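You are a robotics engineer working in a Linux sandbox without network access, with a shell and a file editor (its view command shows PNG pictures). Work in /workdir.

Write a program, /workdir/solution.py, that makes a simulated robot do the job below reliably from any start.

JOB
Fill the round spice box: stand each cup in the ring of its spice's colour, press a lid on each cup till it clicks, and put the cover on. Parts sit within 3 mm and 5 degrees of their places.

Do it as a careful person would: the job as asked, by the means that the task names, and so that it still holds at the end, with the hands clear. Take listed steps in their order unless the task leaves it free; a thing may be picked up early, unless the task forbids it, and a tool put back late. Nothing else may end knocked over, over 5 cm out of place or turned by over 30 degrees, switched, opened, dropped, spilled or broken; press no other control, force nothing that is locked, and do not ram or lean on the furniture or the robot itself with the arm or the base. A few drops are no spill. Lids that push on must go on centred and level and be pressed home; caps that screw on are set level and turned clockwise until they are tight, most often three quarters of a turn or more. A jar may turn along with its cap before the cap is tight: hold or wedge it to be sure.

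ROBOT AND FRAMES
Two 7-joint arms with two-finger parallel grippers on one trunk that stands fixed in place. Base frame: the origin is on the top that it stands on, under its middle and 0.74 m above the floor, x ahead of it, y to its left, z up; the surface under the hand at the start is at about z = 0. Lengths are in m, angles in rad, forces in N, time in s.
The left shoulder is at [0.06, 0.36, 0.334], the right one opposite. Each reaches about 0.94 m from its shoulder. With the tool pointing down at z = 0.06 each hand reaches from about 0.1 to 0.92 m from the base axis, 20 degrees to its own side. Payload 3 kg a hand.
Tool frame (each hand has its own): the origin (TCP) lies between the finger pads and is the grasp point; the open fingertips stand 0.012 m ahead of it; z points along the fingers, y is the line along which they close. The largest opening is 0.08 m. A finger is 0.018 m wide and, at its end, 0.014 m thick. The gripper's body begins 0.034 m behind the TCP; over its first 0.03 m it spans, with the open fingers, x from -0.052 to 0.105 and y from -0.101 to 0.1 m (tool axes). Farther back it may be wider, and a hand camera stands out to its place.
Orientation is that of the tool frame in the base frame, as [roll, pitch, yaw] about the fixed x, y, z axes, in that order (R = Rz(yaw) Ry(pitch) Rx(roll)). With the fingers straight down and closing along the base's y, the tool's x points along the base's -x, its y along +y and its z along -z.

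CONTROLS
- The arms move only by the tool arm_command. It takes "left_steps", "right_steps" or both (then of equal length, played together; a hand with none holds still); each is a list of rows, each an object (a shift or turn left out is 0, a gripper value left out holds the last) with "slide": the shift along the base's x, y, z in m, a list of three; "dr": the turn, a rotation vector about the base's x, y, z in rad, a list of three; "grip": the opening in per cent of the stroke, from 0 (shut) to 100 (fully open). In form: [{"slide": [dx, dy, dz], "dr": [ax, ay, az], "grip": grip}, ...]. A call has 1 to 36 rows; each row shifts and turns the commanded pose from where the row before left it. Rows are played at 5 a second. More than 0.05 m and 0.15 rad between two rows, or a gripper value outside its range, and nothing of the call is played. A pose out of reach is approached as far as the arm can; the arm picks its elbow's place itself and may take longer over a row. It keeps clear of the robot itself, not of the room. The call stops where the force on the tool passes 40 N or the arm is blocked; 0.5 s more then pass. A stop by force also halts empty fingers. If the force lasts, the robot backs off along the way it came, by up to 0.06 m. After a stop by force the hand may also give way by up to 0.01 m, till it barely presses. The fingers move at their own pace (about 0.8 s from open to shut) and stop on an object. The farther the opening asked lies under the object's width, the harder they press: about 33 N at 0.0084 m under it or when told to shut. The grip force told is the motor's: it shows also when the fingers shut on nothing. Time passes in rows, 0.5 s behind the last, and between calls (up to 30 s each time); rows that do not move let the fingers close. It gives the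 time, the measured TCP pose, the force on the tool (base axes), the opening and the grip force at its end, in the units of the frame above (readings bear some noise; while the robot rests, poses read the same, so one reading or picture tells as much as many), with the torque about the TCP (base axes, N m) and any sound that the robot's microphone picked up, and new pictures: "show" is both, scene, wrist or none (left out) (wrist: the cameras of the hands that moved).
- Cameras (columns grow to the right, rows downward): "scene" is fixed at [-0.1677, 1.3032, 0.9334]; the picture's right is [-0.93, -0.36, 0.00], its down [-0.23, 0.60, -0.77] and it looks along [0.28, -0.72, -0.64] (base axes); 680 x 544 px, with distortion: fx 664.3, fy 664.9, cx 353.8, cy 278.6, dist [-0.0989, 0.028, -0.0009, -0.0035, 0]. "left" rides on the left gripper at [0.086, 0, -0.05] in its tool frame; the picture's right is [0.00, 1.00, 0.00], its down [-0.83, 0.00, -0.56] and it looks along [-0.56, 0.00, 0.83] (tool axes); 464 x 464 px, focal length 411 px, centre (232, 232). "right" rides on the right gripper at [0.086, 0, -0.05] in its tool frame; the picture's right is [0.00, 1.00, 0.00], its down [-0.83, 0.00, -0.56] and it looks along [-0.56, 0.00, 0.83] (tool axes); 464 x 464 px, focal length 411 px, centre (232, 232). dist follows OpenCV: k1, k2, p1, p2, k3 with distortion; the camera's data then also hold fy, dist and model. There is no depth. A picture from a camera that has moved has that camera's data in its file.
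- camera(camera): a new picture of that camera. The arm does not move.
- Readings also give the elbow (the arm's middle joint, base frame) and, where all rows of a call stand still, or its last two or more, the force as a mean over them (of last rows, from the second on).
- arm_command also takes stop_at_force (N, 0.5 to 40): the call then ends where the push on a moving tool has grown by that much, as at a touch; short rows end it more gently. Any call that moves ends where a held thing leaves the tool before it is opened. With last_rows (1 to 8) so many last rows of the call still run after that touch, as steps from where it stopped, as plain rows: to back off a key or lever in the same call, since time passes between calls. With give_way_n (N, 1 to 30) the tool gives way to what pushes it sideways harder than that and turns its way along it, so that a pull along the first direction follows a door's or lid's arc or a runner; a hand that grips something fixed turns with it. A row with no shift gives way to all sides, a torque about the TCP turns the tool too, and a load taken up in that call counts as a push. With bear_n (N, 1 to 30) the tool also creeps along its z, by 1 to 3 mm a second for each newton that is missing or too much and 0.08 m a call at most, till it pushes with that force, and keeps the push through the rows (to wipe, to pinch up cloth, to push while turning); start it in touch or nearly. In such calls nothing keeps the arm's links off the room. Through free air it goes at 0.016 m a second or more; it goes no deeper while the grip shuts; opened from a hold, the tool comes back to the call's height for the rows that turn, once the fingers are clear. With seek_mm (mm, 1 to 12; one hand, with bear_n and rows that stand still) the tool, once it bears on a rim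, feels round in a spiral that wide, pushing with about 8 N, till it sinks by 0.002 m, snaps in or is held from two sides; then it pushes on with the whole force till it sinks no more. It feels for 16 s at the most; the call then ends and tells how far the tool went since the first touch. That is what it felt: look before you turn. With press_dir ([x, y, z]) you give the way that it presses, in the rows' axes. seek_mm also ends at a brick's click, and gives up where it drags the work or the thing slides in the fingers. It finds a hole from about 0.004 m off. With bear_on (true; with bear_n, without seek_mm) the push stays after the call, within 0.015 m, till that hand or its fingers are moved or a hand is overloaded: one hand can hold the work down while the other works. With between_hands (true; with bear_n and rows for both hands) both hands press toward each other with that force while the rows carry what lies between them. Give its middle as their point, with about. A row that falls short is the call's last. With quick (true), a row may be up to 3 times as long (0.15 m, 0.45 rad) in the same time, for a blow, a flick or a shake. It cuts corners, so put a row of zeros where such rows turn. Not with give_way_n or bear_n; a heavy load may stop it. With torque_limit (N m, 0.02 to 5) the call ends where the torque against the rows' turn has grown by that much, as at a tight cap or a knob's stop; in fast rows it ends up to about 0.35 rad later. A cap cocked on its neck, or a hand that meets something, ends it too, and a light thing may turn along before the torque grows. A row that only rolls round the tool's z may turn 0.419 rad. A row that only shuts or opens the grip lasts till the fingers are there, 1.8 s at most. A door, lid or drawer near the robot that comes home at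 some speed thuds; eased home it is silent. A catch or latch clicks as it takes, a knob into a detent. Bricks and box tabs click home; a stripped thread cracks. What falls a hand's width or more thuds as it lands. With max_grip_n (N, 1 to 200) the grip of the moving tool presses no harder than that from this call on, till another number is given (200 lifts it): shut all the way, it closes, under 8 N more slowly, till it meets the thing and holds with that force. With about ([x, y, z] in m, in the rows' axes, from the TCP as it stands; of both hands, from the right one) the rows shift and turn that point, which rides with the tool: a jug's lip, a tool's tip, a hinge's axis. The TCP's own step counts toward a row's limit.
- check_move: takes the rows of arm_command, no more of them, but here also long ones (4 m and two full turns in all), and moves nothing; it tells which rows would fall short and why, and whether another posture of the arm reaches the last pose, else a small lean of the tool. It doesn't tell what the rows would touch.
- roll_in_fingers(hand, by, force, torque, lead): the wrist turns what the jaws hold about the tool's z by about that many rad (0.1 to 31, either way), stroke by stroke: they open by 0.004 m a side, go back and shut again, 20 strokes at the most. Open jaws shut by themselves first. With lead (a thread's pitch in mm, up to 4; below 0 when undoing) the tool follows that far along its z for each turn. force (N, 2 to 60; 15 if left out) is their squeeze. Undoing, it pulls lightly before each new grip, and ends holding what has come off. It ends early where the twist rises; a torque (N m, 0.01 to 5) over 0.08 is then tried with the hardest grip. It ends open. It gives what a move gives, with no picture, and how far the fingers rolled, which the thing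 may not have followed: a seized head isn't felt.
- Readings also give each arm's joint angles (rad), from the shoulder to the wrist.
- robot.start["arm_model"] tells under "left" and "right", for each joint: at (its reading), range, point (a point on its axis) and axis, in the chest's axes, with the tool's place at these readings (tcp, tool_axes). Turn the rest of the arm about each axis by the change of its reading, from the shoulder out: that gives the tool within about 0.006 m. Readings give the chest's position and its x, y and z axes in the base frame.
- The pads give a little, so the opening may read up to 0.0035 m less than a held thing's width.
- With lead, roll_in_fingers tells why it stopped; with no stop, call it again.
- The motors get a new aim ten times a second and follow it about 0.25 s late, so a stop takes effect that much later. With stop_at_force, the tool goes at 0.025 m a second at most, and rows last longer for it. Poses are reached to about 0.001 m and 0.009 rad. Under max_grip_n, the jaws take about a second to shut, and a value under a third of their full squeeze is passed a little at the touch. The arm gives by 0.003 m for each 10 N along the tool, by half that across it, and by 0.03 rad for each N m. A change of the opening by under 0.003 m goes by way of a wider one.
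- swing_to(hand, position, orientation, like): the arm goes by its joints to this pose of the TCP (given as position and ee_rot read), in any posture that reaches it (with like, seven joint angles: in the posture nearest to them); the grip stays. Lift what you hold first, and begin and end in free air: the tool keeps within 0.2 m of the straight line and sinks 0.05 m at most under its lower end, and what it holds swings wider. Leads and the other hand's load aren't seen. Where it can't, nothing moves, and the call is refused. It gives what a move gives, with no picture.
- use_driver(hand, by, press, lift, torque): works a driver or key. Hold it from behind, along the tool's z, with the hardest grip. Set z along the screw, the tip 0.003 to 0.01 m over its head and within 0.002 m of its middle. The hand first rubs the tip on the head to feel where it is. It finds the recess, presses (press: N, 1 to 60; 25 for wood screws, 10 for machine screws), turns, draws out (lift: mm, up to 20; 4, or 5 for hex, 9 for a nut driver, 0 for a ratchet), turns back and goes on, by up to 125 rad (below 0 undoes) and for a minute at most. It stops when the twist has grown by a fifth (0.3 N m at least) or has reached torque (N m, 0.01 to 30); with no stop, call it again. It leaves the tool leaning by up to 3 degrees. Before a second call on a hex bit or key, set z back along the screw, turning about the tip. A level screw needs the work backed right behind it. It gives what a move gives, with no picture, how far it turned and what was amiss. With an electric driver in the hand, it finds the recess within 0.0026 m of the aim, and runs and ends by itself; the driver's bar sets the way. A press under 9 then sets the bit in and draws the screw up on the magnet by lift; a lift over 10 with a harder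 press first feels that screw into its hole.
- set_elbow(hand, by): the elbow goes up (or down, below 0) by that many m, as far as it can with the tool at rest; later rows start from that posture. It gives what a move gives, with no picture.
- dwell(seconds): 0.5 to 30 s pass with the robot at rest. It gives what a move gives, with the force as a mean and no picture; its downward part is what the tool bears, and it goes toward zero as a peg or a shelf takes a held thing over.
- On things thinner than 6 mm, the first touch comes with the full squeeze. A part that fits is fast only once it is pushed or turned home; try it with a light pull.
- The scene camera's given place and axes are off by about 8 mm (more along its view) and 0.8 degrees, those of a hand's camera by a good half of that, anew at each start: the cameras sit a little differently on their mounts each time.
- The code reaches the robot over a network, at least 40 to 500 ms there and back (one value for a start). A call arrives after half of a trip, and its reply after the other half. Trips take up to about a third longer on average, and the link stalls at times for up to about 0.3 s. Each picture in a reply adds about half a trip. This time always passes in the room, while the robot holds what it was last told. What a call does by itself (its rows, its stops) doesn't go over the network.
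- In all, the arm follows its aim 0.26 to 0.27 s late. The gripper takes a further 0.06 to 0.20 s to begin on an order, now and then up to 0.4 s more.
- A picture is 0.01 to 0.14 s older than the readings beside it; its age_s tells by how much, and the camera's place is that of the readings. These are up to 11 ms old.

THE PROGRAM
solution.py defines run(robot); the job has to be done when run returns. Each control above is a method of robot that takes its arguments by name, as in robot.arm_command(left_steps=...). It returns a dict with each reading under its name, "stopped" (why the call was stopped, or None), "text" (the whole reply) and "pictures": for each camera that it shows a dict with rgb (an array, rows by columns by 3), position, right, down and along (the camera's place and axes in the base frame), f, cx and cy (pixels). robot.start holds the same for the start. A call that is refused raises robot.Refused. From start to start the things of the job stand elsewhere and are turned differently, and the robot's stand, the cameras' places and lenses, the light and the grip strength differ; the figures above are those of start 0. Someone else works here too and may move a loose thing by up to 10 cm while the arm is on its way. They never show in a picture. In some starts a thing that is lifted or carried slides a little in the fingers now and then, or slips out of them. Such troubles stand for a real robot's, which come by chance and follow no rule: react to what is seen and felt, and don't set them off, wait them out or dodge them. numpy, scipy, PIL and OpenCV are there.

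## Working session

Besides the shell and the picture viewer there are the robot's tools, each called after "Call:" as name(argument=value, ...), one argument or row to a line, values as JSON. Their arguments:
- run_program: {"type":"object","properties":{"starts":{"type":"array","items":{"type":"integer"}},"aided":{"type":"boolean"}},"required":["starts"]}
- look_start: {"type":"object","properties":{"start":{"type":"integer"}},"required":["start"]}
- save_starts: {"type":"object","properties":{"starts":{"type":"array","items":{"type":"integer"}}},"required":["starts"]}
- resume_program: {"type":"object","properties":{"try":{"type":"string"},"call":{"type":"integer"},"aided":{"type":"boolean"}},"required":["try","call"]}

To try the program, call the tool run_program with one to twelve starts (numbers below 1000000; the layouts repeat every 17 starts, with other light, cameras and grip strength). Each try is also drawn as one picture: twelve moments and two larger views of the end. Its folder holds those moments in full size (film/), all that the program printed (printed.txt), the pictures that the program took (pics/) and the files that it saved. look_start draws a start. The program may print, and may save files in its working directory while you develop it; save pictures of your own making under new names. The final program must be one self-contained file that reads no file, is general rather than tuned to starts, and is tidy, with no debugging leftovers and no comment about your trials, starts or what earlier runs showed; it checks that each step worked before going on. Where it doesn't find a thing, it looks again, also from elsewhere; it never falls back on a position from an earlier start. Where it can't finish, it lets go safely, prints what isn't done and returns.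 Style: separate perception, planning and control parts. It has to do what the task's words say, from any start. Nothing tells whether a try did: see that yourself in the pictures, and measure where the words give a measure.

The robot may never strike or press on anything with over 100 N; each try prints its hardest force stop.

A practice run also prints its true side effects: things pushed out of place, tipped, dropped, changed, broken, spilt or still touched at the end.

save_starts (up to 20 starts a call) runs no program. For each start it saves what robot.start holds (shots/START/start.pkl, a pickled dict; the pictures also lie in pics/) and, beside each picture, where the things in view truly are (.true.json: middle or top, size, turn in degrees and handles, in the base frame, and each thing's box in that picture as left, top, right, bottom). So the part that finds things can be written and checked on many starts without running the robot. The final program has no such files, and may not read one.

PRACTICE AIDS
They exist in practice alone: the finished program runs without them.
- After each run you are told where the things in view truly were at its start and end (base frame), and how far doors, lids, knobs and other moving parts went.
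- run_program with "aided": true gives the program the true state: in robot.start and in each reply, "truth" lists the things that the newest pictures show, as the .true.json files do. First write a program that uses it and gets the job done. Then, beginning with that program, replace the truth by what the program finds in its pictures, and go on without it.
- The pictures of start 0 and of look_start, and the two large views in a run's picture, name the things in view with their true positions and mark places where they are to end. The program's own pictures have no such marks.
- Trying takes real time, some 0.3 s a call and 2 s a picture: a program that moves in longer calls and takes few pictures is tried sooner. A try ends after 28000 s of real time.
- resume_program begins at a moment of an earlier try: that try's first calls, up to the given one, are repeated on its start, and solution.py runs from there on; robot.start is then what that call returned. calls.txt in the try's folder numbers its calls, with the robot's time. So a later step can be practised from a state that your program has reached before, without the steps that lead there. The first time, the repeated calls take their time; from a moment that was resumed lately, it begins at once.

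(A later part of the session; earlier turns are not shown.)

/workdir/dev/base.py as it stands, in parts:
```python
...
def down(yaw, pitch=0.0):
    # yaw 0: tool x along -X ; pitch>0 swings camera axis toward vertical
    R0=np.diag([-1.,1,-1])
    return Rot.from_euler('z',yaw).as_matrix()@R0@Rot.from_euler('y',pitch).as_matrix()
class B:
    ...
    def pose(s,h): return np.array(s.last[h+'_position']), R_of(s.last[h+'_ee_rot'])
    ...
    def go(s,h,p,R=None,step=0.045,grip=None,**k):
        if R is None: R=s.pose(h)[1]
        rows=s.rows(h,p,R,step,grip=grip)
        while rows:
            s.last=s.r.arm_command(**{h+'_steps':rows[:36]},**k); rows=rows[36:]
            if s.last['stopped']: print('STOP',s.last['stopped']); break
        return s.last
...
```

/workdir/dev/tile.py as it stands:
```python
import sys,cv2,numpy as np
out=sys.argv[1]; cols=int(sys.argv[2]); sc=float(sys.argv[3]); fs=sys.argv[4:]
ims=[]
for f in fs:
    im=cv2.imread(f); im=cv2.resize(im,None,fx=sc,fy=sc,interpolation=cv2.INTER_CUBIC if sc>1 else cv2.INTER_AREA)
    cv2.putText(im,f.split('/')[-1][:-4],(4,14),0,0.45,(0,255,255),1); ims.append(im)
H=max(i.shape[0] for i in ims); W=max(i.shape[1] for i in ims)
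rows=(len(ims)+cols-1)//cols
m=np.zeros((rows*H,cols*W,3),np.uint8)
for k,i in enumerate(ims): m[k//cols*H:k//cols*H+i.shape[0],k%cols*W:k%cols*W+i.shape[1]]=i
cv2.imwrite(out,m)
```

```bash
cd /workdir; cat > dev/kin.py <<'E'
import numpy as np
from scipy.spatial.transform import Rotation as Rot
DH=[(0,0.334,0),(0,0,-np.pi/2),(0,0.316,np.pi/2),(0.0825,0,np.pi/2),(-0.0825,0.384,-np.pi/2),(0,0,np.pi/2),(0.088,0,np.pi/2)]
BASE={'left':np.array([0.06,0.36,0]),'right':np.array([0.06,-0.36,0])}
SG={'right':np.array([1,1,1,-1,1,-1,1.]),'left':np.array([-1,1,-1,-1,-1,-1,-1.])}
OFF=np.array([0,0,0,0,0,np.pi,np.pi])
LIM=np.array([[-2.86234, 2.86234], [-1.72788, 1.72788], [-2.86234, 2.86234], [0.10472, 3.03687], [-2.86234, 2.86234], [-0.57596, 3.12414], [-3.64774, 2.07694]])
def frames(h,q):
    q=np.atleast_2d(q)*SG[h]+OFF; n=len(q)
    T=np.tile(np.eye(4),(n,1,1)); T[:,:3,3]=BASE[h]; out=[T]
    for i,(a,d,al) in enumerate(DH):
        c,s=np.cos(q[:,i]),np.sin(q[:,i]); ca,sa=round(np.cos(al)),round(np.sin(al))
        A=np.zeros((n,4,4))
        A[:,0,0]=c;A[:,0,1]=-s;A[:,0,3]=a
        A[:,1,0]=s*ca;A[:,1,1]=c*ca;A[:,1,2]=-sa;A[:,1,3]=-d*sa
        A[:,2,0]=s*sa;A[:,2,1]=c*sa;A[:,2,2]=ca;A[:,2,3]=d*ca;A[:,3,3]=1
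        T=T@A; out.append(T)
    T=T.copy(); T[:,:3,3]+=0.207*T[:,:3,2]; out.append(T)
    return np.stack(out,1)
def proj(p,X):
    X=np.atleast_2d(X)-p['position']
    x=X@p['right'];y=X@p['down'];z=X@p['along']; x=x/z;y=y/z
    if 'dist' in p:
        k1,k2,p1,p2,k3=p['dist']; r=x*x+y*y; f=1+k1*r+k2*r*r+k3*r**3
        x,y=x*f+2*p1*x*y+p2*(r+2*x*x),y*f+p1*(r+2*y*y)+2*p2*x*y
    return np.c_[p['f']*x+p['cx'],p.get('fy',p['f'])*y+p['cy']],z
def ray(p,uv):
    import cv2
    K=np.array([[p['f'],0,p['cx']],[0,p.get('fy',p['f']),p['cy']],[0,0,1]])
    n=cv2.undistortPoints(np.array([[uv]],float),K,np.array(p.get('dist',np.zeros(5))))[0,0]
    d=n[0]*p['right']+n[1]*p['down']+p['along']; return d/np.linalg.norm(d)
E
cat > dev/t1.py <<'E'
import sys; sys.path.insert(0,'dev')
from kin import *
import pickle,cv2
for i in range(0,17,2):
    s=pickle.load(open(f'shots/{i}/start.pkl','rb'))
    for h in ('left','right'):
        F=frames(h,s['arm_model'][h]['at'])[0]
        R=Rot.from_euler('xyz',s[h+'_ee_rot']).as_matrix()
        print(i,h,np.round((F[-1,:3,3]-s[h+'_position'])*1e3,1),np.round(Rot.from_matrix(F[-1,:3,:3]@R.T).as_rotvec(),4))
S={0:[(0,0,.05,.08),(-.06,0,.05,.08)],1:[(0,-.08,0,.06),(0,-.03,0,.06),(0,0,-.12,.06),(0,0,-.17,.06)],
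2:[(0,0,.03,.06),(0,0,.08,.06),(0,-.12,0,.06),(0,-.17,0,.06)],3:[(0,0,-.1,.06),(0,0,-.06,.05),(.08,.06,0,.055),(.08,.02,0,.055)],
4:[(-.08,.095,0,.06),(0,0,.02,.055),(0,0,.06,.055),(-.08,.06,0,.055)],5:[(0,.055,0,.05),(0,.08,0,.05),(0,0,-.22,.06),(0,.05,-.18,.05),(0,.08,-.14,.035),(0,.085,-.1,.035),(0,.09,-.05,.035)],
6:[(0,0,0,.05),(.085,-.01,0,.048),(.085,.035,0,.048)],7:[(0,0,.07,.048)],8:[(0,y,z,.027) for y in(-.075,-.025,.025,.075) for z in(-.06,-.09)]+[(.093,0,-.055,.02)]}
for i in (0,1,7,13):
    s=pickle.load(open(f'shots/{i}/start.pkl','rb')); p=s['pictures']['scene']; im=cv2.resize(p['rgb'][:,:,::-1],None,fx=1.5,fy=1.5)
    for h in ('left','right'):
        F=frames(h,s['arm_model'][h]['at'])[0]
        for k,L in S.items():
            for c in L:
                uv,z=proj(p,(F[k]@np.r_[c[:3],1])[:3]); cv2.circle(im,tuple((uv[0]*1.5).astype(int)),int(1.5*c[3]*p['f']/z[0]),(0,0,255) if k%2 else (255,128,0),1)
    for z in np.arange(0,1.0,.1):
        uv,_=proj(p,[0,0,z]); cv2.circle(im,tuple((uv[0]*1.5).astype(int)),2,(0,255,0),-1)
    cv2.imwrite(f'dev/o{i}.png',im)
E
python3 dev/t1.py; python3 dev/tile.py dev/a.png 2 0.9 dev/o0.png dev/o1.png dev/o7.png dev/o13.png
```

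```text
0 left [ 0.1 -0.3  0.1] [-0.0004  0.     -0.0001]
0 right [-0.1 -0.2 -0. ] [0.0005 0.     0.0007]
2 left [-0.  -0.3  0. ] [-0.0007 -0.     -0.0002]
2 right [-0.2 -0.   0.1] [ 0.0004 -0.     -0.0002]
4 left [ 0.2 -0.2  0. ] [-0.0005  0.     -0.0003]
4 right [ 0.  -0.2 -0.1] [-0.0004  0.0001  0.0009]
6 left [ 0.1 -0.1 -0.1] [ 0.0007 -0.      0.0009]
6 right [-0.2  0.  -0. ] [-0.0004  0.0002 -0.0001]
8 left [ 0.2  0.  -0.1] [-0.0004 -0.      0.0004]
8 right [ 0.  -0.1  0. ] [0.0006 0.     0.0005]
10 left [-0.1 -0.   0.1] [-0.0006 -0.0001 -0.0006]
10 right [ 0.1 -0.2 -0. ] [ 0.0005 -0.0001 -0.0007]
12 left [-0.1  0.1  0.1] [-0.0005 -0.0001 -0.0009]
12 right [ 0. -0.  0.] [-0.0006  0.      0.0004]
14 left [ 0.3 -0.3  0. ] [ 0.0004  0.0001 -0.    ]
14 right [ 0.  -0.  -0.1] [-0.0004 -0.      0.001 ]
16 left [ 0. -0. -0.] [-0.0006 -0.      0.0008]
16 right [ 0.1 -0.1  0.2] [ 0.0006  0.0001 -0.0006]
```

View /workdir/dev/a.png

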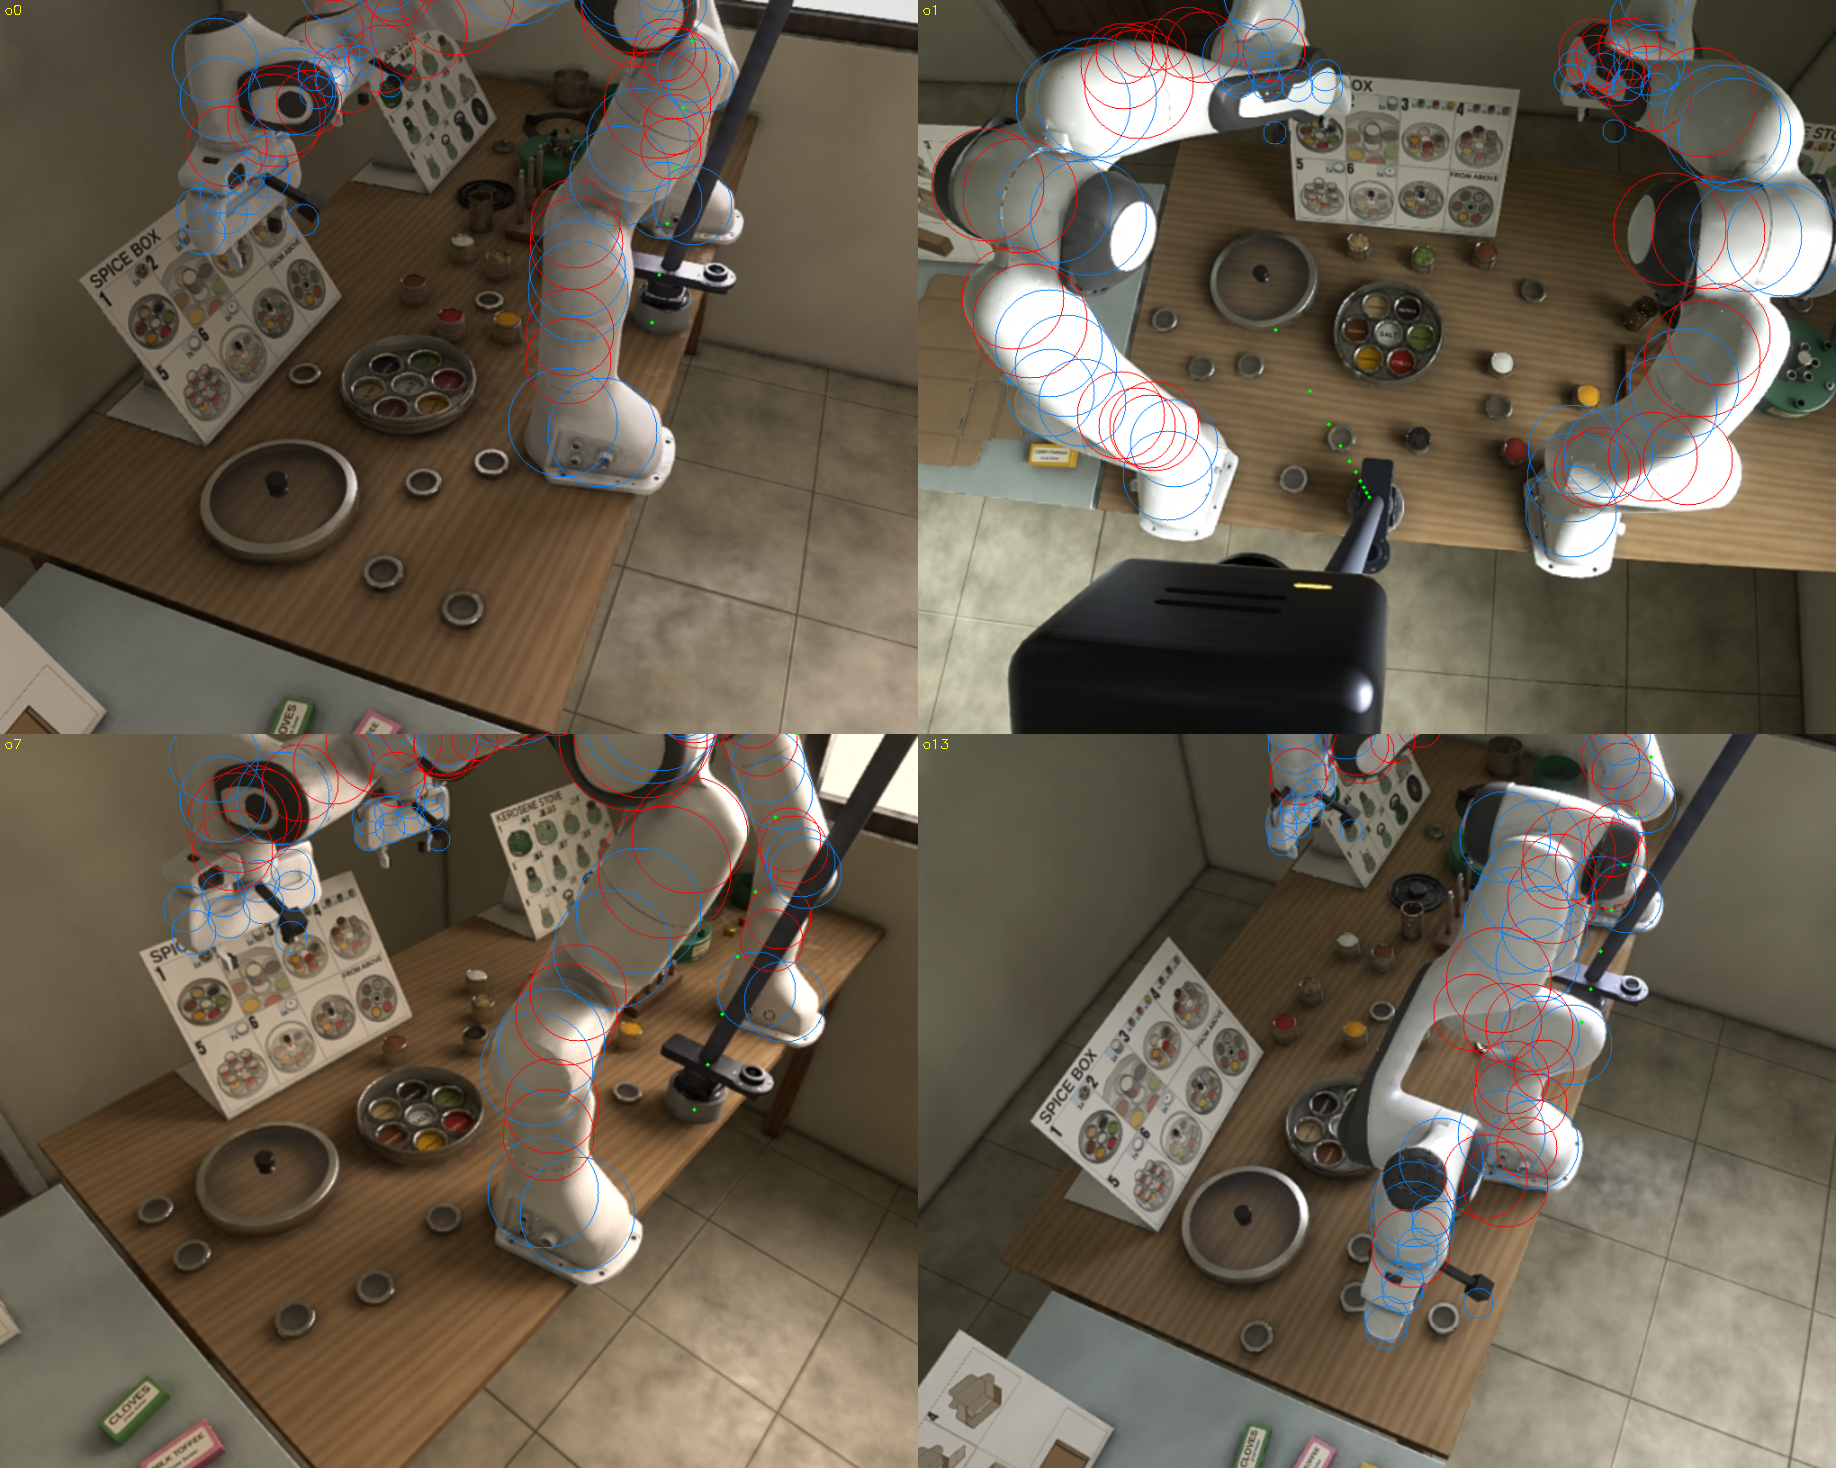

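```bash
cd /workdir; cat >> dev/kin.py <<'E'
def ik(h,p,R,q,it=60):
    q=np.array(np.atleast_2d(q),float)
    for _ in range(it):
        F=frames(h,q); T=F[:,-1]
        e=np.c_[p-T[:,:3,3],0.25*Rot.from_matrix(R@T[:,:3,:3].transpose(0,2,1)).as_rotvec()]
        ax=F[:,1:8,:3,2]*SG[h][:,None]
        J=np.concatenate([np.cross(ax,T[:,None,:3,3]-F[:,1:8,:3,3]),0.25*ax],2).transpose(0,2,1)
        d=(J.transpose(0,2,1)@np.linalg.solve(J@J.transpose(0,2,1)+1e-4*np.eye(6),e[...,None]))[...,0]
        d*=np.minimum(1,0.4/(np.abs(d).max(1,keepdims=True)+1e-9))
        q=np.clip(q+d,LIM[:,0]+0.02,LIM[:,1]-0.02)
    return q,np.linalg.norm(e,axis=1)
E
cat > dev/x.py <<'E'
def run(robot):
    b=B(robot); tr={}; shots=[]
    def note(r):
        for t in r.get('truth',[]): tr[(t['name'],tuple(t['centre']))]=t
    note(robot.start)
    def swing(h,p,R,seed=None):
        az=np.arctan2(p[1]-BASE[h][1],p[0]-BASE[h][0])*SG[h][0]
        q,e=ik(h,np.array(p),R,[az,-0.3,0,2.2,0,1.2,0] if seed is None else seed)
        t=b.last['time_s']
        try:
            b.last=robot.swing_to(hand=h,position=list(map(float,p)),orientation=Rot.from_matrix(R).as_euler('xyz').tolist(),like=q[0].tolist())
        except robot.Refused as x:
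            print('refused',h,p,q.round(2),e,x); return False
        print(h,np.round(p,3),'dt %.1f'%(b.last['time_s']-t),q[0].round(2),'dq',(np.array(b.last[h+'_joint angles'])-q[0]).round(3),'dp',((b.pose(h)[0]-p)*1e3).round(1),b.last['stopped'])
        return True
    def snap(h,tag):
        r=robot.camera(camera=h); note(r); shots.append(dict(tag=tag,hand=h,pic=r['pictures'][h],pos=b.last[h+'_position'],rot=b.last[h+'_ee_rot'],q=b.last[h+'_joint angles']))
    def view(h,az,r=0.36,z=0.52):
        R=down(az,0.55); cam=BASE[h]+[r*np.cos(az),r*np.sin(az),z]
        if swing(h,cam-R@[0.086,0,-0.05],R): snap(h,'survey')
    for h in ('left','right'):
        p,_=b.pose(h); b.go(h,[p[0],p[1],0.42])
    view('right',-0.9)
    for az in (1.2,0.45,-0.3,-1.0): view('left',az)
    view('left',0.9)
    for az in (-0.1,0.55,1.1): view('right',az)
    pickle.dump(dict(shots=shots,truth=list(tr.values())),open('survey.pkl','wb'))
E
cat dev/base.py dev/kin.py dev/x.py > solution.py
```

```text
(no output)
```

Call:
run_program(
  starts=[0],
  aided=true,
)

```text
start 0: the program ran to its end; ended at 26 s after 20 calls; force stops 0; side effects: none; picture: runs/004_start0/film.png
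truly, at the start (base frame, m): round spice box middle [0.335, 0.34, 0.018], turned -90.0 degrees; salt cup middle [0.402, -0.059, 0.02], turned -122.0 degrees; turmeric cup middle [0.238, 0.15, 0.02], turned -154.0 degrees; chilli cup middle [0.33, 0.177, 0.02], turned -74.0 degrees; pepper cup middle [0.231, -0.073, 0.02], turned -6.0 degrees; coriander cup middle [0.319, -0.027, 0.02], turned 123.0 degrees; cinnamon cup middle [0.432, 0.102, 0.02], turned 0.0 degrees; box cover middle [0.4, 0.626, 0.028], turned 95.0 degrees; cup lid middle [0.3, 0.07, 0.006], turned 165.0 degrees; cup lid middle [0.507, 0.371, 0.006], turned -169.0 degrees; cup lid middle [0.229, 0.524, 0.006], turned 75.0 degrees; cup lid middle [0.097, 0.703, 0.006], turned 14.0 degrees; cup lid middle [0.153, 0.452, 0.006], turned 169.0 degrees; cup lid middle [0.213, 0.687, 0.006], turned -34.0 degrees; leaflet middle [0.656, 0.356, 0.133], turned -91.0 degrees; narrow sleeve middle [0.41, -0.18, 0.036], turned 90.0 degrees
truly, at the end (base frame, m): round spice box middle [0.335, 0.34, 0.018], turned -90.0 degrees; salt cup middle [0.402, -0.059, 0.02], turned -122.0 degrees; turmeric cup middle [0.238, 0.15, 0.02], turned -154.0 degrees; chilli cup middle [0.33, 0.177, 0.02], turned -74.0 degrees; cardamom cup middle [0.097, 0.095, 0.02], turned 95.0 degrees; pepper cup middle [0.231, -0.073, 0.02], turned -6.0 degrees; coriander cup middle [0.319, -0.027, 0.02], turned 123.0 degrees; cinnamon cup middle [0.432, 0.102, 0.02], turned 0.0 degrees; box cover middle [0.4, 0.626, 0.028], turned 95.0 degrees; cup lid middle [0.083, 0.201, 0.006], turned -160.0 degrees; cup lid middle [0.3, 0.07, 0.006], turned 165.0 degrees; cup lid middle [0.507, 0.371, 0.006], turned -169.0 degrees; cup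 lid middle [0.229, 0.524, 0.006], turned 75.0 degrees; cup lid middle [0.097, 0.703, 0.006], turned 14.0 degrees; cup lid middle [0.153, 0.452, 0.006], turned 169.0 degrees; cup lid middle [0.213, 0.687, 0.006], turned -34.0 degrees
right [ 0.313 -0.679  0.432] dt 3.3 [-0.9  -0.11  0.    1.9  -0.    1.9  -0.  ] dq [ 0.118 -0.001 -0.113  0.002 -0.007 -0.002  0.009] dp [-0.6  0.2 -0. ] None
left [0.208 0.74  0.432] dt 2.6 [-1.2  -0.11 -0.    1.9   0.    1.9  -0.  ] dq [ 0.053 -0.003 -0.052  0.002 -0.003 -0.002  0.009] dp [-0.7 -0.1  0.3] None
left [0.427 0.537 0.432] dt 2.3 [-0.45 -0.11 -0.    1.9  -0.    1.9  -0.  ] dq [-0.018  0.001  0.019 -0.002 -0.002  0.002  0.002] dp [-0.  -0.4 -0.2] None
left [0.449 0.24  0.432] dt 2.2 [ 0.3  -0.11  0.    1.9   0.    1.9   0.  ] dq [-0.01  -0.003  0.01   0.002  0.002 -0.003 -0.   ] dp [-0.2 -0.4  0.2] None
left [0.28  0.017 0.432] dt 2.2 [ 1.   -0.11 -0.    1.9  -0.    1.9  -0.  ] dq [-0.031 -0.001  0.031 -0.     0.     0.    -0.002] dp [-0.5  0.1  0.2] None
left [0.313 0.679 0.432] dt 4.1 [-0.9  -0.11  0.    1.9  -0.    1.9  -0.  ] dq [ 0.097 -0.001 -0.094 -0.    -0.005  0.     0.007] dp [-0.5  0.  -0.2] None
right [ 0.465 -0.401  0.432] dt 2.4 [-0.1  -0.11 -0.    1.9   0.    1.9   0.  ] dq [-0.064 -0.001  0.059 -0.     0.005 -0.002 -0.003] dp [ 0.3  0.4 -0.3] None
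right [ 0.407 -0.147  0.432] dt 2.2 [ 0.55 -0.11  0.    1.9   0.    1.9   0.  ] dq [-0.047 -0.001  0.047  0.002  0.002 -0.002 -0.007] dp [-0.5  0.4 -0.5] None
right [0.245 0.003 0.432] dt 1.9 [ 1.1  -0.11 -0.    1.9   0.    1.9   0.  ] dq [-0.074  0.001  0.072 -0.    -0.     0.    -0.003] dp [-0.2  0.3 -0.1] None
```

```bash
cd /workdir; python3 dev/tile.py dev/a.png 3 1 $(ls runs/004_start0/pics/*.png | grep -v 000_)
```

```text
(no output)
```

View /workdir/dev/a.png

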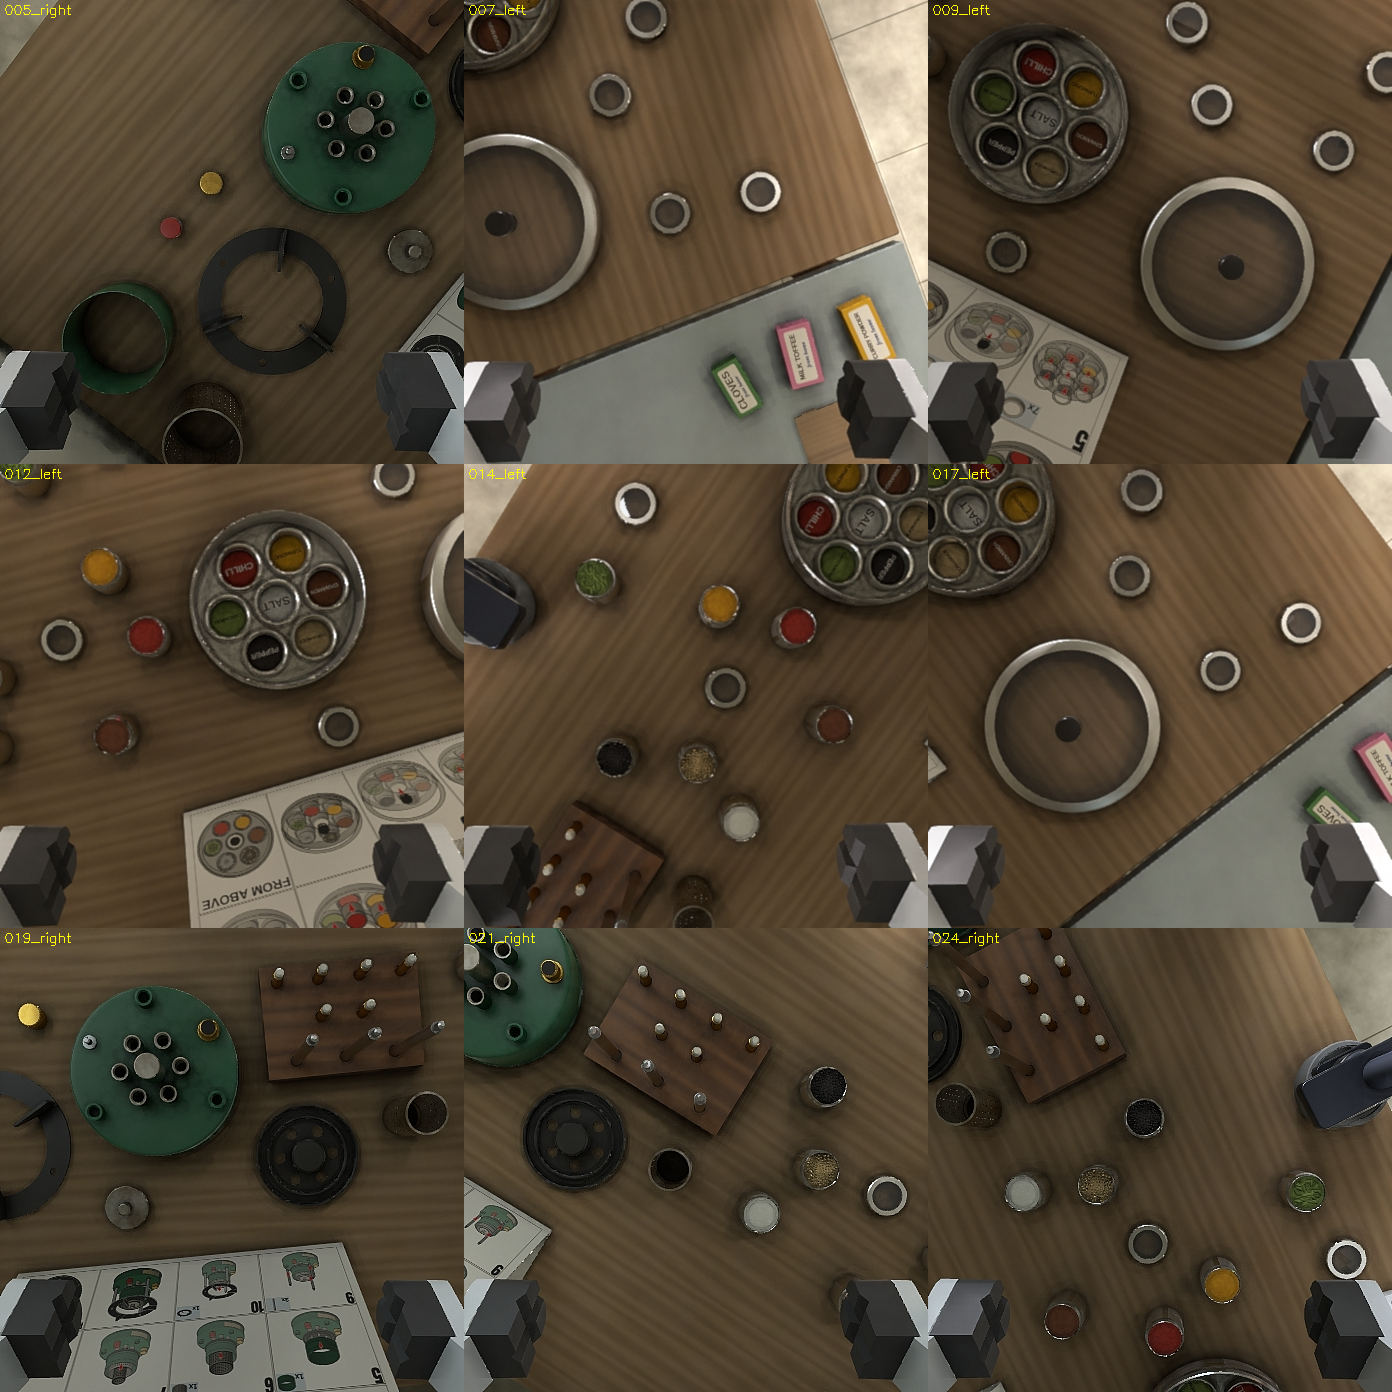

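```bash
cd /workdir; sed -i "s/^        print(h,np.round(p,3),'dt.*$//; s/def view(h,az,r=0.36,z=0.52)/def view(h,az,r=0.36,z=0.56)/; s/R=down(az,0.55)/R=down(az,0.66)/" dev/x.py; cat dev/base.py dev/kin.py dev/x.py > solution.py
```

```text
(no output)
```

Call:
run_program(
  starts=[1,2,3,4,5,6,7,8],
  aided=true,
)

```text
start 1: the program ran to its end; ended at 26 s after 20 calls; force stops 0; side effects: none; picture: runs/005_start1/film.png
truly, at the start (base frame, m): round spice box middle [0.334, 0.009, 0.018], turned -92.0 degrees; salt cup middle [0.285, -0.212, 0.02], turned -39.0 degrees; turmeric cup middle [0.235, -0.377, 0.02], turned 62.0 degrees; chilli cup middle [0.121, -0.244, 0.02], turned 61.0 degrees; cardamom cup middle [0.495, -0.046, 0.02], turned -175.0 degrees; pepper cup middle [0.126, -0.065, 0.02], turned -103.0 degrees; coriander cup middle [0.513, 0.087, 0.02], turned -146.0 degrees; cinnamon cup middle [0.515, -0.17, 0.02], turned -116.0 degrees; box cover middle [0.426, 0.269, 0.028], turned 89.0 degrees; cup lid middle [0.206, -0.213, 0.006], turned -169.0 degrees; cup lid middle [0.453, -0.273, 0.006], turned 86.0 degrees; cup lid middle [0.234, 0.365, 0.006], turned -11.0 degrees; cup lid middle [0.121, 0.077, 0.006], turned 10.0 degrees; cup lid middle [0.247, 0.269, 0.006], turned 180.0 degrees; cup lid middle [0.326, 0.458, 0.006], turned -128.0 degrees; cup lid middle [0.037, 0.156, 0.006], turned -89.0 degrees
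truly, at the end (base frame, m): round spice box middle [0.334, 0.009, 0.018], turned -92.0 degrees; salt cup middle [0.285, -0.212, 0.02], turned -39.0 degrees; turmeric cup middle [0.235, -0.377, 0.02], turned 62.0 degrees; chilli cup middle [0.121, -0.244, 0.02], turned 61.0 degrees; cardamom cup middle [0.495, -0.046, 0.02], turned -175.0 degrees; pepper cup middle [0.126, -0.065, 0.02], turned -103.0 degrees; coriander cup middle [0.513, 0.087, 0.02], turned -146.0 degrees; cinnamon cup middle [0.515, -0.17, 0.02], turned -116.0 degrees; box cover middle [0.426, 0.269, 0.028], turned 89.0 degrees; cup lid middle [0.206, -0.213, 0.006], turned -169.0 degrees; cup lid middle [0.453, -0.273, 0.006], turned 86.0 degrees; cup lid middle [0.234, 0.365, 0.006], turned -11.0 degrees; cup lid middle [0.121, 0.077, 0.006], turned 10.0 degrees; cup lid middle [0.247, 0.269, 0.006], turned 180.0 degrees; cup lid middle [0.326, 0.458, 0.006], turned -128.0 degrees; cup lid middle [0.037, 0.156, 0.006], turned -89.0 degrees

start 2: the program ran to its end; ended at 26 s after 20 calls; force stops 0; side effects: none; picture: runs/005_start2/film.png
truly, at the start (base frame, m): round spice box middle [0.367, -0.062, 0.018], turned -86.0 degrees; salt cup middle [0.377, -0.319, 0.02], turned 112.0 degrees; turmeric cup middle [0.304, -0.473, 0.02], turned -118.0 degrees; chilli cup middle [0.253, -0.227, 0.02], turned -108.0 degrees; cardamom cup middle [0.46, -0.224, 0.02], turned 55.0 degrees; pepper cup middle [0.163, -0.163, 0.02], turned 45.0 degrees; coriander cup middle [0.281, -0.343, 0.02], turned 4.0 degrees; cinnamon cup middle [0.474, -0.432, 0.02], turned 141.0 degrees; box cover middle [0.41, 0.195, 0.028], turned 84.0 degrees; cup lid middle [0.355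, -0.229, 0.006], turned 24.0 degrees; cup lid middle [0.074, -0.224, 0.006], turned 38.0 degrees; cup lid middle [0.202, 0.061, 0.006], turned 115.0 degrees; cup lid middle [0.198, -0.022, 0.006], turned -145.0 degrees; cup lid middle [0.47, 0.355, 0.006], turned 178.0 degrees; cup lid middle [0.051, 0.148, 0.006], turned 49.0 degrees; cup lid middle [0.148, 0.264, 0.006], turned 161.0 degrees
truly, at the end (base frame, m): round spice box middle [0.367, -0.062, 0.018], turned -86.0 degrees; salt cup middle [0.377, -0.319, 0.02], turned 112.0 degrees; turmeric cup middle [0.304, -0.473, 0.02], turned -118.0 degrees; chilli cup middle [0.253, -0.227, 0.02], turned -108.0 degrees; cardamom cup middle [0.46, -0.224, 0.02], turned 55.0 degrees; pepper cup middle [0.163, -0.163, 0.02], turned 45.0 degrees; coriander cup middle [0.281, -0.343, 0.02], turned 4.0 degrees; cinnamon cup middle [0.474, -0.432, 0.02], turned 141.0 degrees; box cover middle [0.41, 0.195, 0.028], turned 84.0 degrees; cup lid middle [0.355, -0.229, 0.006], turned 24.0 degrees; cup lid middle [0.074, -0.224, 0.006], turned 38.0 degrees; cup lid middle [0.202, 0.061, 0.006], turned 115.0 degrees; cup lid middle [0.198, -0.022, 0.006], turned -145.0 degrees; cup lid middle [0.47, 0.355, 0.006], turned 178.0 degrees; cup lid middle [0.051, 0.148, 0.006], turned 49.0 degrees; cup lid middle [0.148, 0.264, 0.006], turned 161.0 degrees

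start 3: the program ran to its end; ended at 28 s after 20 calls; force stops 0; side effects: none; picture: runs/005_start3/film.png
truly, at the start (base frame, m): round spice box middle [0.339, 0.336, 0.018], turned -3.0 degrees; salt cup middle [0.283, -0.066, 0.02], turned -137.0 degrees; turmeric cup middle [0.147, 0.17, 0.02], turned 173.0 degrees; chilli cup middle [0.326, 0.045, 0.02], turned 156.0 degrees; cardamom cup middle [0.339, 0.162, 0.02], turned -91.0 degrees; pepper cup middle [0.189, -0.086, 0.02], turned -157.0 degrees; coriander cup middle [0.504, 0.264, 0.02], turned 130.0 degrees; cinnamon cup middle [0.404, 0.08, 0.02], turned -75.0 degrees; box cover middle [0.385, 0.597, 0.028], turned 91.0 degrees; cup lid middle [0.195, 0.048, 0.006], turned 48.0 degrees; cup lid middle [0.448, 0.168, 0.006], turned 71.0 degrees; cup lid middle [0.22, 0.509, 0.006], turned -138.0 degrees; cup lid middle [0.515, 0.396, 0.006], turned -86.0 degrees; cup lid middle [0.354, 0.755, 0.006], turned 8.0 degrees; cup lid middle [0.194, 0.64, 0.006], turned -169.0 degrees; cup lid middle [0.134, 0.738, 0.006], turned 61.0 degrees
truly, at the end (base frame, m): round spice box middle [0.339, 0.336, 0.018], turned -3.0 degrees; salt cup middle [0.283, -0.066, 0.02], turned -137.0 degrees; turmeric cup middle [0.147, 0.17, 0.02], turned 173.0 degrees; chilli cup middle [0.326, 0.045, 0.02], turned 156.0 degrees; cardamom cup middle [0.339, 0.162, 0.02], turned -91.0 degrees; pepper cup middle [0.189, -0.086, 0.02], turned -157.0 degrees; cinnamon cup middle [0.404, 0.08, 0.02], turned -75.0 degrees; box cover middle [0.385, 0.597, 0.028], turned 91.0 degrees; cup lid middle [0.195, 0.048, 0.006], turned 48.0 degrees; cup lid middle [0.448, 0.168, 0.006], turned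 71.0 degrees; cup lid middle [0.22, 0.509, 0.006], turned -138.0 degrees; cup lid middle [0.515, 0.396, 0.006], turned -86.0 degrees; cup lid middle [0.354, 0.755, 0.006], turned 8.0 degrees; cup lid middle [0.194, 0.64, 0.006], turned -169.0 degrees; cup lid middle [0.134, 0.738, 0.006], turned 61.0 degrees; steel post middle [0.33, -0.19, 0.072], turned 90.0 degrees

start 4: the program ran to its end; ended at 26 s after 20 calls; force stops 0; side effects: none; picture: runs/005_start4/film.png
truly, at the start (base frame, m): round spice box middle [0.422, 0.237, 0.018], turned -11.0 degrees; salt cup middle [0.252, -0.182, 0.02], turned 158.0 degrees; turmeric cup middle [0.187, -0.016, 0.02], turned -23.0 degrees; chilli cup middle [0.063, 0.155, 0.02], turned -58.0 degrees; cardamom cup middle [0.234, 0.076, 0.02], turned 113.0 degrees; pepper cup middle [0.105, 0.001, 0.02], turned -170.0 degrees; cinnamon cup middle [0.488, 0.057, 0.02], turned -166.0 degrees; box cover middle [0.358, 0.519, 0.028], turned 86.0 degrees; cup lid middle [0.339, 0.042, 0.006], turned 59.0 degrees; cup lid middle [0.306, -0.101, 0.006], turned -60.0 degrees; cup lid middle [0.18, 0.444, 0.006], turned 96.0 degrees; cup lid middle [0.193, 0.255, 0.006], turned -88.0 degrees; cup lid middle [0.418, 0.696, 0.006], turned 129.0 degrees; leaflet middle [0.667, 0.258, 0.133], turned -90.0 degrees; narrow sleeve middle [0.41, -0.28, 0.036], turned 90.0 degrees; steel post middle [0.33, -0.29, 0.072], turned 90.0 degrees
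truly, at the end (base frame, m): round spice box middle [0.422, 0.237, 0.018], turned -11.0 degrees; salt cup middle [0.252, -0.182, 0.02], turned 158.0 degrees; turmeric cup middle [0.187, -0.016, 0.02], turned -23.0 degrees; chilli cup middle [0.063, 0.155, 0.02], turned -58.0 degrees; cardamom cup middle [0.234, 0.076, 0.02], turned 113.0 degrees; pepper cup middle [0.105, 0.001, 0.02], turned -170.0 degrees; coriander cup middle [0.504, -0.124, 0.02], turned 72.0 degrees; cinnamon cup middle [0.488, 0.057, 0.02], turned -166.0 degrees; box cover middle [0.358, 0.519, 0.028], turned 86.0 degrees; cup lid middle [0.339, 0.042, 0.006], turned 59.0 degrees; cup lid middle [0.306, -0.101, 0.006], turned -60.0 degrees; cup lid middle [0.18, 0.444, 0.006], turned 96.0 degrees; cup lid middle [0.193, 0.255, 0.006], turned -88.0 degrees; cup lid middle [0.095, 0.573, 0.006], turned 148.0 degrees; cup lid middle [0.315, 0.687, 0.006], turned -80.0 degrees; cup lid middle [0.418, 0.696, 0.006], turned 129.0 degrees

start 5: the program ran to its end; ended at 29 s after 20 calls; force stops 0; side effects: none; picture: runs/005_start5/film.png
truly, at the start (base frame, m): round spice box middle [0.335, 0.44, 0.018], turned -90.0 degrees; salt cup middle [0.456, 0.1, 0.02], turned -79.0 degrees; turmeric cup middle [0.363, 0.241, 0.02], turned -161.0 degrees; chilli cup middle [0.105, 0.106, 0.02], turned -159.0 degrees; cardamom cup middle [0.294, 0.08, 0.02], turned 149.0 degrees; pepper cup middle [0.181, 0.483, 0.02], turned -94.0 degrees; coriander cup middle [0.152, 0.233, 0.02], turned -118.0 degrees; cinnamon cup middle [0.502, 0.329, 0.02], turned 27.0 degrees; box cover middle [0.425, 0.678, 0.028], turned 93.0 degrees; cup lid middle [0.502, 0.469, 0.006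], turned 57.0 degrees; cup lid middle [0.464, 0.213, 0.006], turned -164.0 degrees; cup lid middle [0.053, 0.596, 0.006], turned -15.0 degrees; cup lid middle [0.27, 0.225, 0.006], turned -87.0 degrees; cup lid middle [0.174, 0.615, 0.006], turned -110.0 degrees; cup lid middle [0.12, 0.764, 0.006], turned 25.0 degrees; cup lid middle [0.341, 0.853, 0.006], turned 25.0 degrees
truly, at the end (base frame, m): round spice box middle [0.335, 0.44, 0.018], turned -90.0 degrees; salt cup middle [0.456, 0.1, 0.02], turned -79.0 degrees; turmeric cup middle [0.363, 0.241, 0.02], turned -161.0 degrees; chilli cup middle [0.105, 0.106, 0.02], turned -159.0 degrees; cardamom cup middle [0.294, 0.08, 0.02], turned 149.0 degrees; pepper cup middle [0.181, 0.483, 0.02], turned -94.0 degrees; coriander cup middle [0.152, 0.233, 0.02], turned -118.0 degrees; box cover middle [0.425, 0.678, 0.028], turned 93.0 degrees; cup lid middle [0.502, 0.469, 0.006], turned 57.0 degrees; cup lid middle [0.053, 0.596, 0.006], turned -15.0 degrees; cup lid middle [0.27, 0.225, 0.006], turned -87.0 degrees; cup lid middle [0.174, 0.615, 0.006], turned -110.0 degrees; cup lid middle [0.12, 0.764, 0.006], turned 25.0 degrees; cup lid middle [0.341, 0.853, 0.006], turned 25.0 degrees; steel post middle [0.33, -0.09, 0.072], turned 90.0 degrees; steel post middle [0.33, -0.15, 0.072], turned 90.0 degrees

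start 6: the program ran to its end; ended at 35 s after 20 calls; force stops 0; side effects: none; picture: runs/005_start6/film.png
truly, at the start (base frame, m): round spice box middle [0.335, -0.063, 0.018], turned -85.0 degrees; salt cup middle [0.346, -0.231, 0.02], turned -131.0 degrees; turmeric cup middle [0.506, -0.082, 0.02], turned -71.0 degrees; chilli cup middle [0.106, -0.009, 0.02], turned 76.0 degrees; cardamom cup middle [0.325, -0.352, 0.02], turned -88.0 degrees; pepper cup middle [0.265, -0.255, 0.02], turned 62.0 degrees; coriander cup middle [0.434, -0.248, 0.02], turned 99.0 degrees; cinnamon cup middle [0.475, -0.345, 0.02], turned 153.0 degrees; box cover middle [0.414, 0.179, 0.028], turned 91.0 degrees; cup lid middle [0.482, -0.448, 0.006], turned 170.0 degrees; cup lid middle [0.329, -0.496, 0.006], turned 128.0 degrees; cup lid middle [0.137, 0.105, 0.006], turned 100.0 degrees; cup lid middle [0.244, 0.119, 0.006], turned -51.0 degrees; cup lid middle [0.07, 0.217, 0.006], turned 144.0 degrees; leaflet middle [0.654, -0.098, 0.133], turned -89.0 degrees; narrow sleeve middle [0.41, -0.58, 0.036], turned 90.0 degrees
truly, at the end (base frame, m): round spice box middle [0.335, -0.063, 0.018], turned -85.0 degrees; salt cup middle [0.346, -0.231, 0.02], turned -131.0 degrees; turmeric cup middle [0.506, -0.082, 0.02], turned -71.0 degrees; chilli cup middle [0.106, -0.009, 0.02], turned 76.0 degrees; cardamom cup middle [0.325, -0.352, 0.02], turned -88.0 degrees; pepper cup middle [0.265, -0.255, 0.02], turned 62.0 degrees; coriander cup middle [0.434, -0.248, 0.02], turned 99.0 degrees; cinnamon cup middle [0.475, -0.345, 0.02], turned 153.0 degrees; box cover middle [0.414, 0.179, 0.028], turned 91.0 degrees; cup lid middle [0.482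, -0.448, 0.006], turned 170.0 degrees; cup lid middle [0.329, -0.496, 0.006], turned 128.0 degrees; cup lid middle [0.137, 0.105, 0.006], turned 100.0 degrees; cup lid middle [0.244, 0.119, 0.006], turned -51.0 degrees; cup lid middle [0.194, 0.325, 0.006], turned 22.0 degrees; cup lid middle [0.07, 0.217, 0.006], turned 144.0 degrees; cup lid middle [0.305, 0.347, 0.006], turned 157.0 degrees

start 7: the program ran to its end; ended at 28 s after 20 calls; force stops 0; side effects: none; picture: runs/005_start7/film.png
truly, at the start (base frame, m): round spice box middle [0.323, 0.347, 0.018], turned -91.0 degrees; salt cup middle [0.523, -0.014, 0.02], turned -27.0 degrees; turmeric cup middle [0.18, -0.071, 0.02], turned 13.0 degrees; pepper cup middle [0.387, 0.141, 0.02], turned 111.0 degrees; coriander cup middle [0.448, 0.049, 0.02], turned 173.0 degrees; cinnamon cup middle [0.478, 0.262, 0.02], turned -9.0 degrees; box cover middle [0.4, 0.598, 0.028], turned 90.0 degrees; cup lid middle [0.101, 0.058, 0.006], turned -105.0 degrees; cup lid middle [0.148, 0.475, 0.006], turned -132.0 degrees; cup lid middle [0.134, 0.619, 0.006], turned -113.0 degrees; cup lid middle [0.473, 0.753, 0.006], turned 168.0 degrees; cup lid middle [0.175, 0.72, 0.006], turned 68.0 degrees; cup lid middle [0.36, 0.759, 0.006], turned 119.0 degrees; leaflet middle [0.654, 0.355, 0.133], turned -92.0 degrees
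truly, at the end (base frame, m): round spice box middle [0.323, 0.347, 0.018], turned -91.0 degrees; salt cup middle [0.523, -0.014, 0.02], turned -27.0 degrees; turmeric cup middle [0.18, -0.071, 0.02], turned 13.0 degrees; chilli cup middle [0.117, 0.238, 0.02], turned -131.0 degrees; cardamom cup middle [0.423, -0.101, 0.02], turned 159.0 degrees; pepper cup middle [0.387, 0.141, 0.02], turned 111.0 degrees; coriander cup middle [0.448, 0.049, 0.02], turned 173.0 degrees; cinnamon cup middle [0.478, 0.262, 0.02], turned -9.0 degrees; box cover middle [0.4, 0.598, 0.028], turned 90.0 degrees; cup lid middle [0.101, 0.058, 0.006], turned -105.0 degrees; cup lid middle [0.265, 0.148, 0.006], turned 160.0 degrees; cup lid middle [0.148, 0.475, 0.006], turned -132.0 degrees; cup lid middle [0.134, 0.619, 0.006], turned -113.0 degrees; cup lid middle [0.473, 0.753, 0.006], turned 168.0 degrees; cup lid middle [0.175, 0.72, 0.006], turned 68.0 degrees; cup lid middle [0.36, 0.759, 0.006], turned 119.0 degrees

start 8: the program ran to its end; ended at 27 s after 20 calls; force stops 0; side effects: none; picture: runs/005_start8/film.png
truly, at the start (base frame, m): round spice box middle [0.335, -0.06, 0.018], turned -90.0 degrees; salt cup middle [0.249, -0.285, 0.02], turned 42.0 degrees; turmeric cup middle [0.197, -0.419, 0.02], turned -65.0 degrees; chilli cup middle [0.49, -0.183, 0.02], turned 9.0 degrees; cardamom cup middle [0.335, -0.304, 0.02], turned 102.0 degrees; pepper cup middle [0.466, -0.38, 0.02], turned 99.0 degrees; coriander cup middle [0.312, -0.209, 0.02], turned 85.0 degrees; cinnamon cup middle [0.476, -0.257, 0.02], turned 180.0 degrees; box cover middle [0.409, 0.194, 0.028], turned 86.0 degrees; cup lid middle [0.169, -0.23, 0.006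], turned -15.0 degrees; cup lid middle [0.315, -0.433, 0.006], turned -49.0 degrees; cup lid middle [0.168, 0.133, 0.006], turned 113.0 degrees; cup lid middle [0.129, -0.085, 0.006], turned -69.0 degrees; cup lid middle [0.249, 0.388, 0.006], turned 11.0 degrees; cup lid middle [0.245, 0.293, 0.006], turned 99.0 degrees; cup lid middle [0.171, 0.27, 0.006], turned 11.0 degrees
truly, at the end (base frame, m): round spice box middle [0.335, -0.06, 0.018], turned -90.0 degrees; salt cup middle [0.249, -0.285, 0.02], turned 42.0 degrees; turmeric cup middle [0.197, -0.419, 0.02], turned -65.0 degrees; chilli cup middle [0.49, -0.183, 0.02], turned 9.0 degrees; cardamom cup middle [0.335, -0.304, 0.02], turned 102.0 degrees; pepper cup middle [0.466, -0.38, 0.02], turned 99.0 degrees; coriander cup middle [0.312, -0.209, 0.02], turned 85.0 degrees; cinnamon cup middle [0.476, -0.257, 0.02], turned 180.0 degrees; box cover middle [0.409, 0.194, 0.028], turned 86.0 degrees; cup lid middle [0.169, -0.23, 0.006], turned -15.0 degrees; cup lid middle [0.315, -0.433, 0.006], turned -49.0 degrees; cup lid middle [0.168, 0.133, 0.006], turned 113.0 degrees; cup lid middle [0.129, -0.085, 0.006], turned -69.0 degrees; cup lid middle [0.249, 0.388, 0.006], turned 11.0 degrees; cup lid middle [0.245, 0.293, 0.006], turned 99.0 degrees; cup lid middle [0.171, 0.27, 0.006], turned 11.0 degrees
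```

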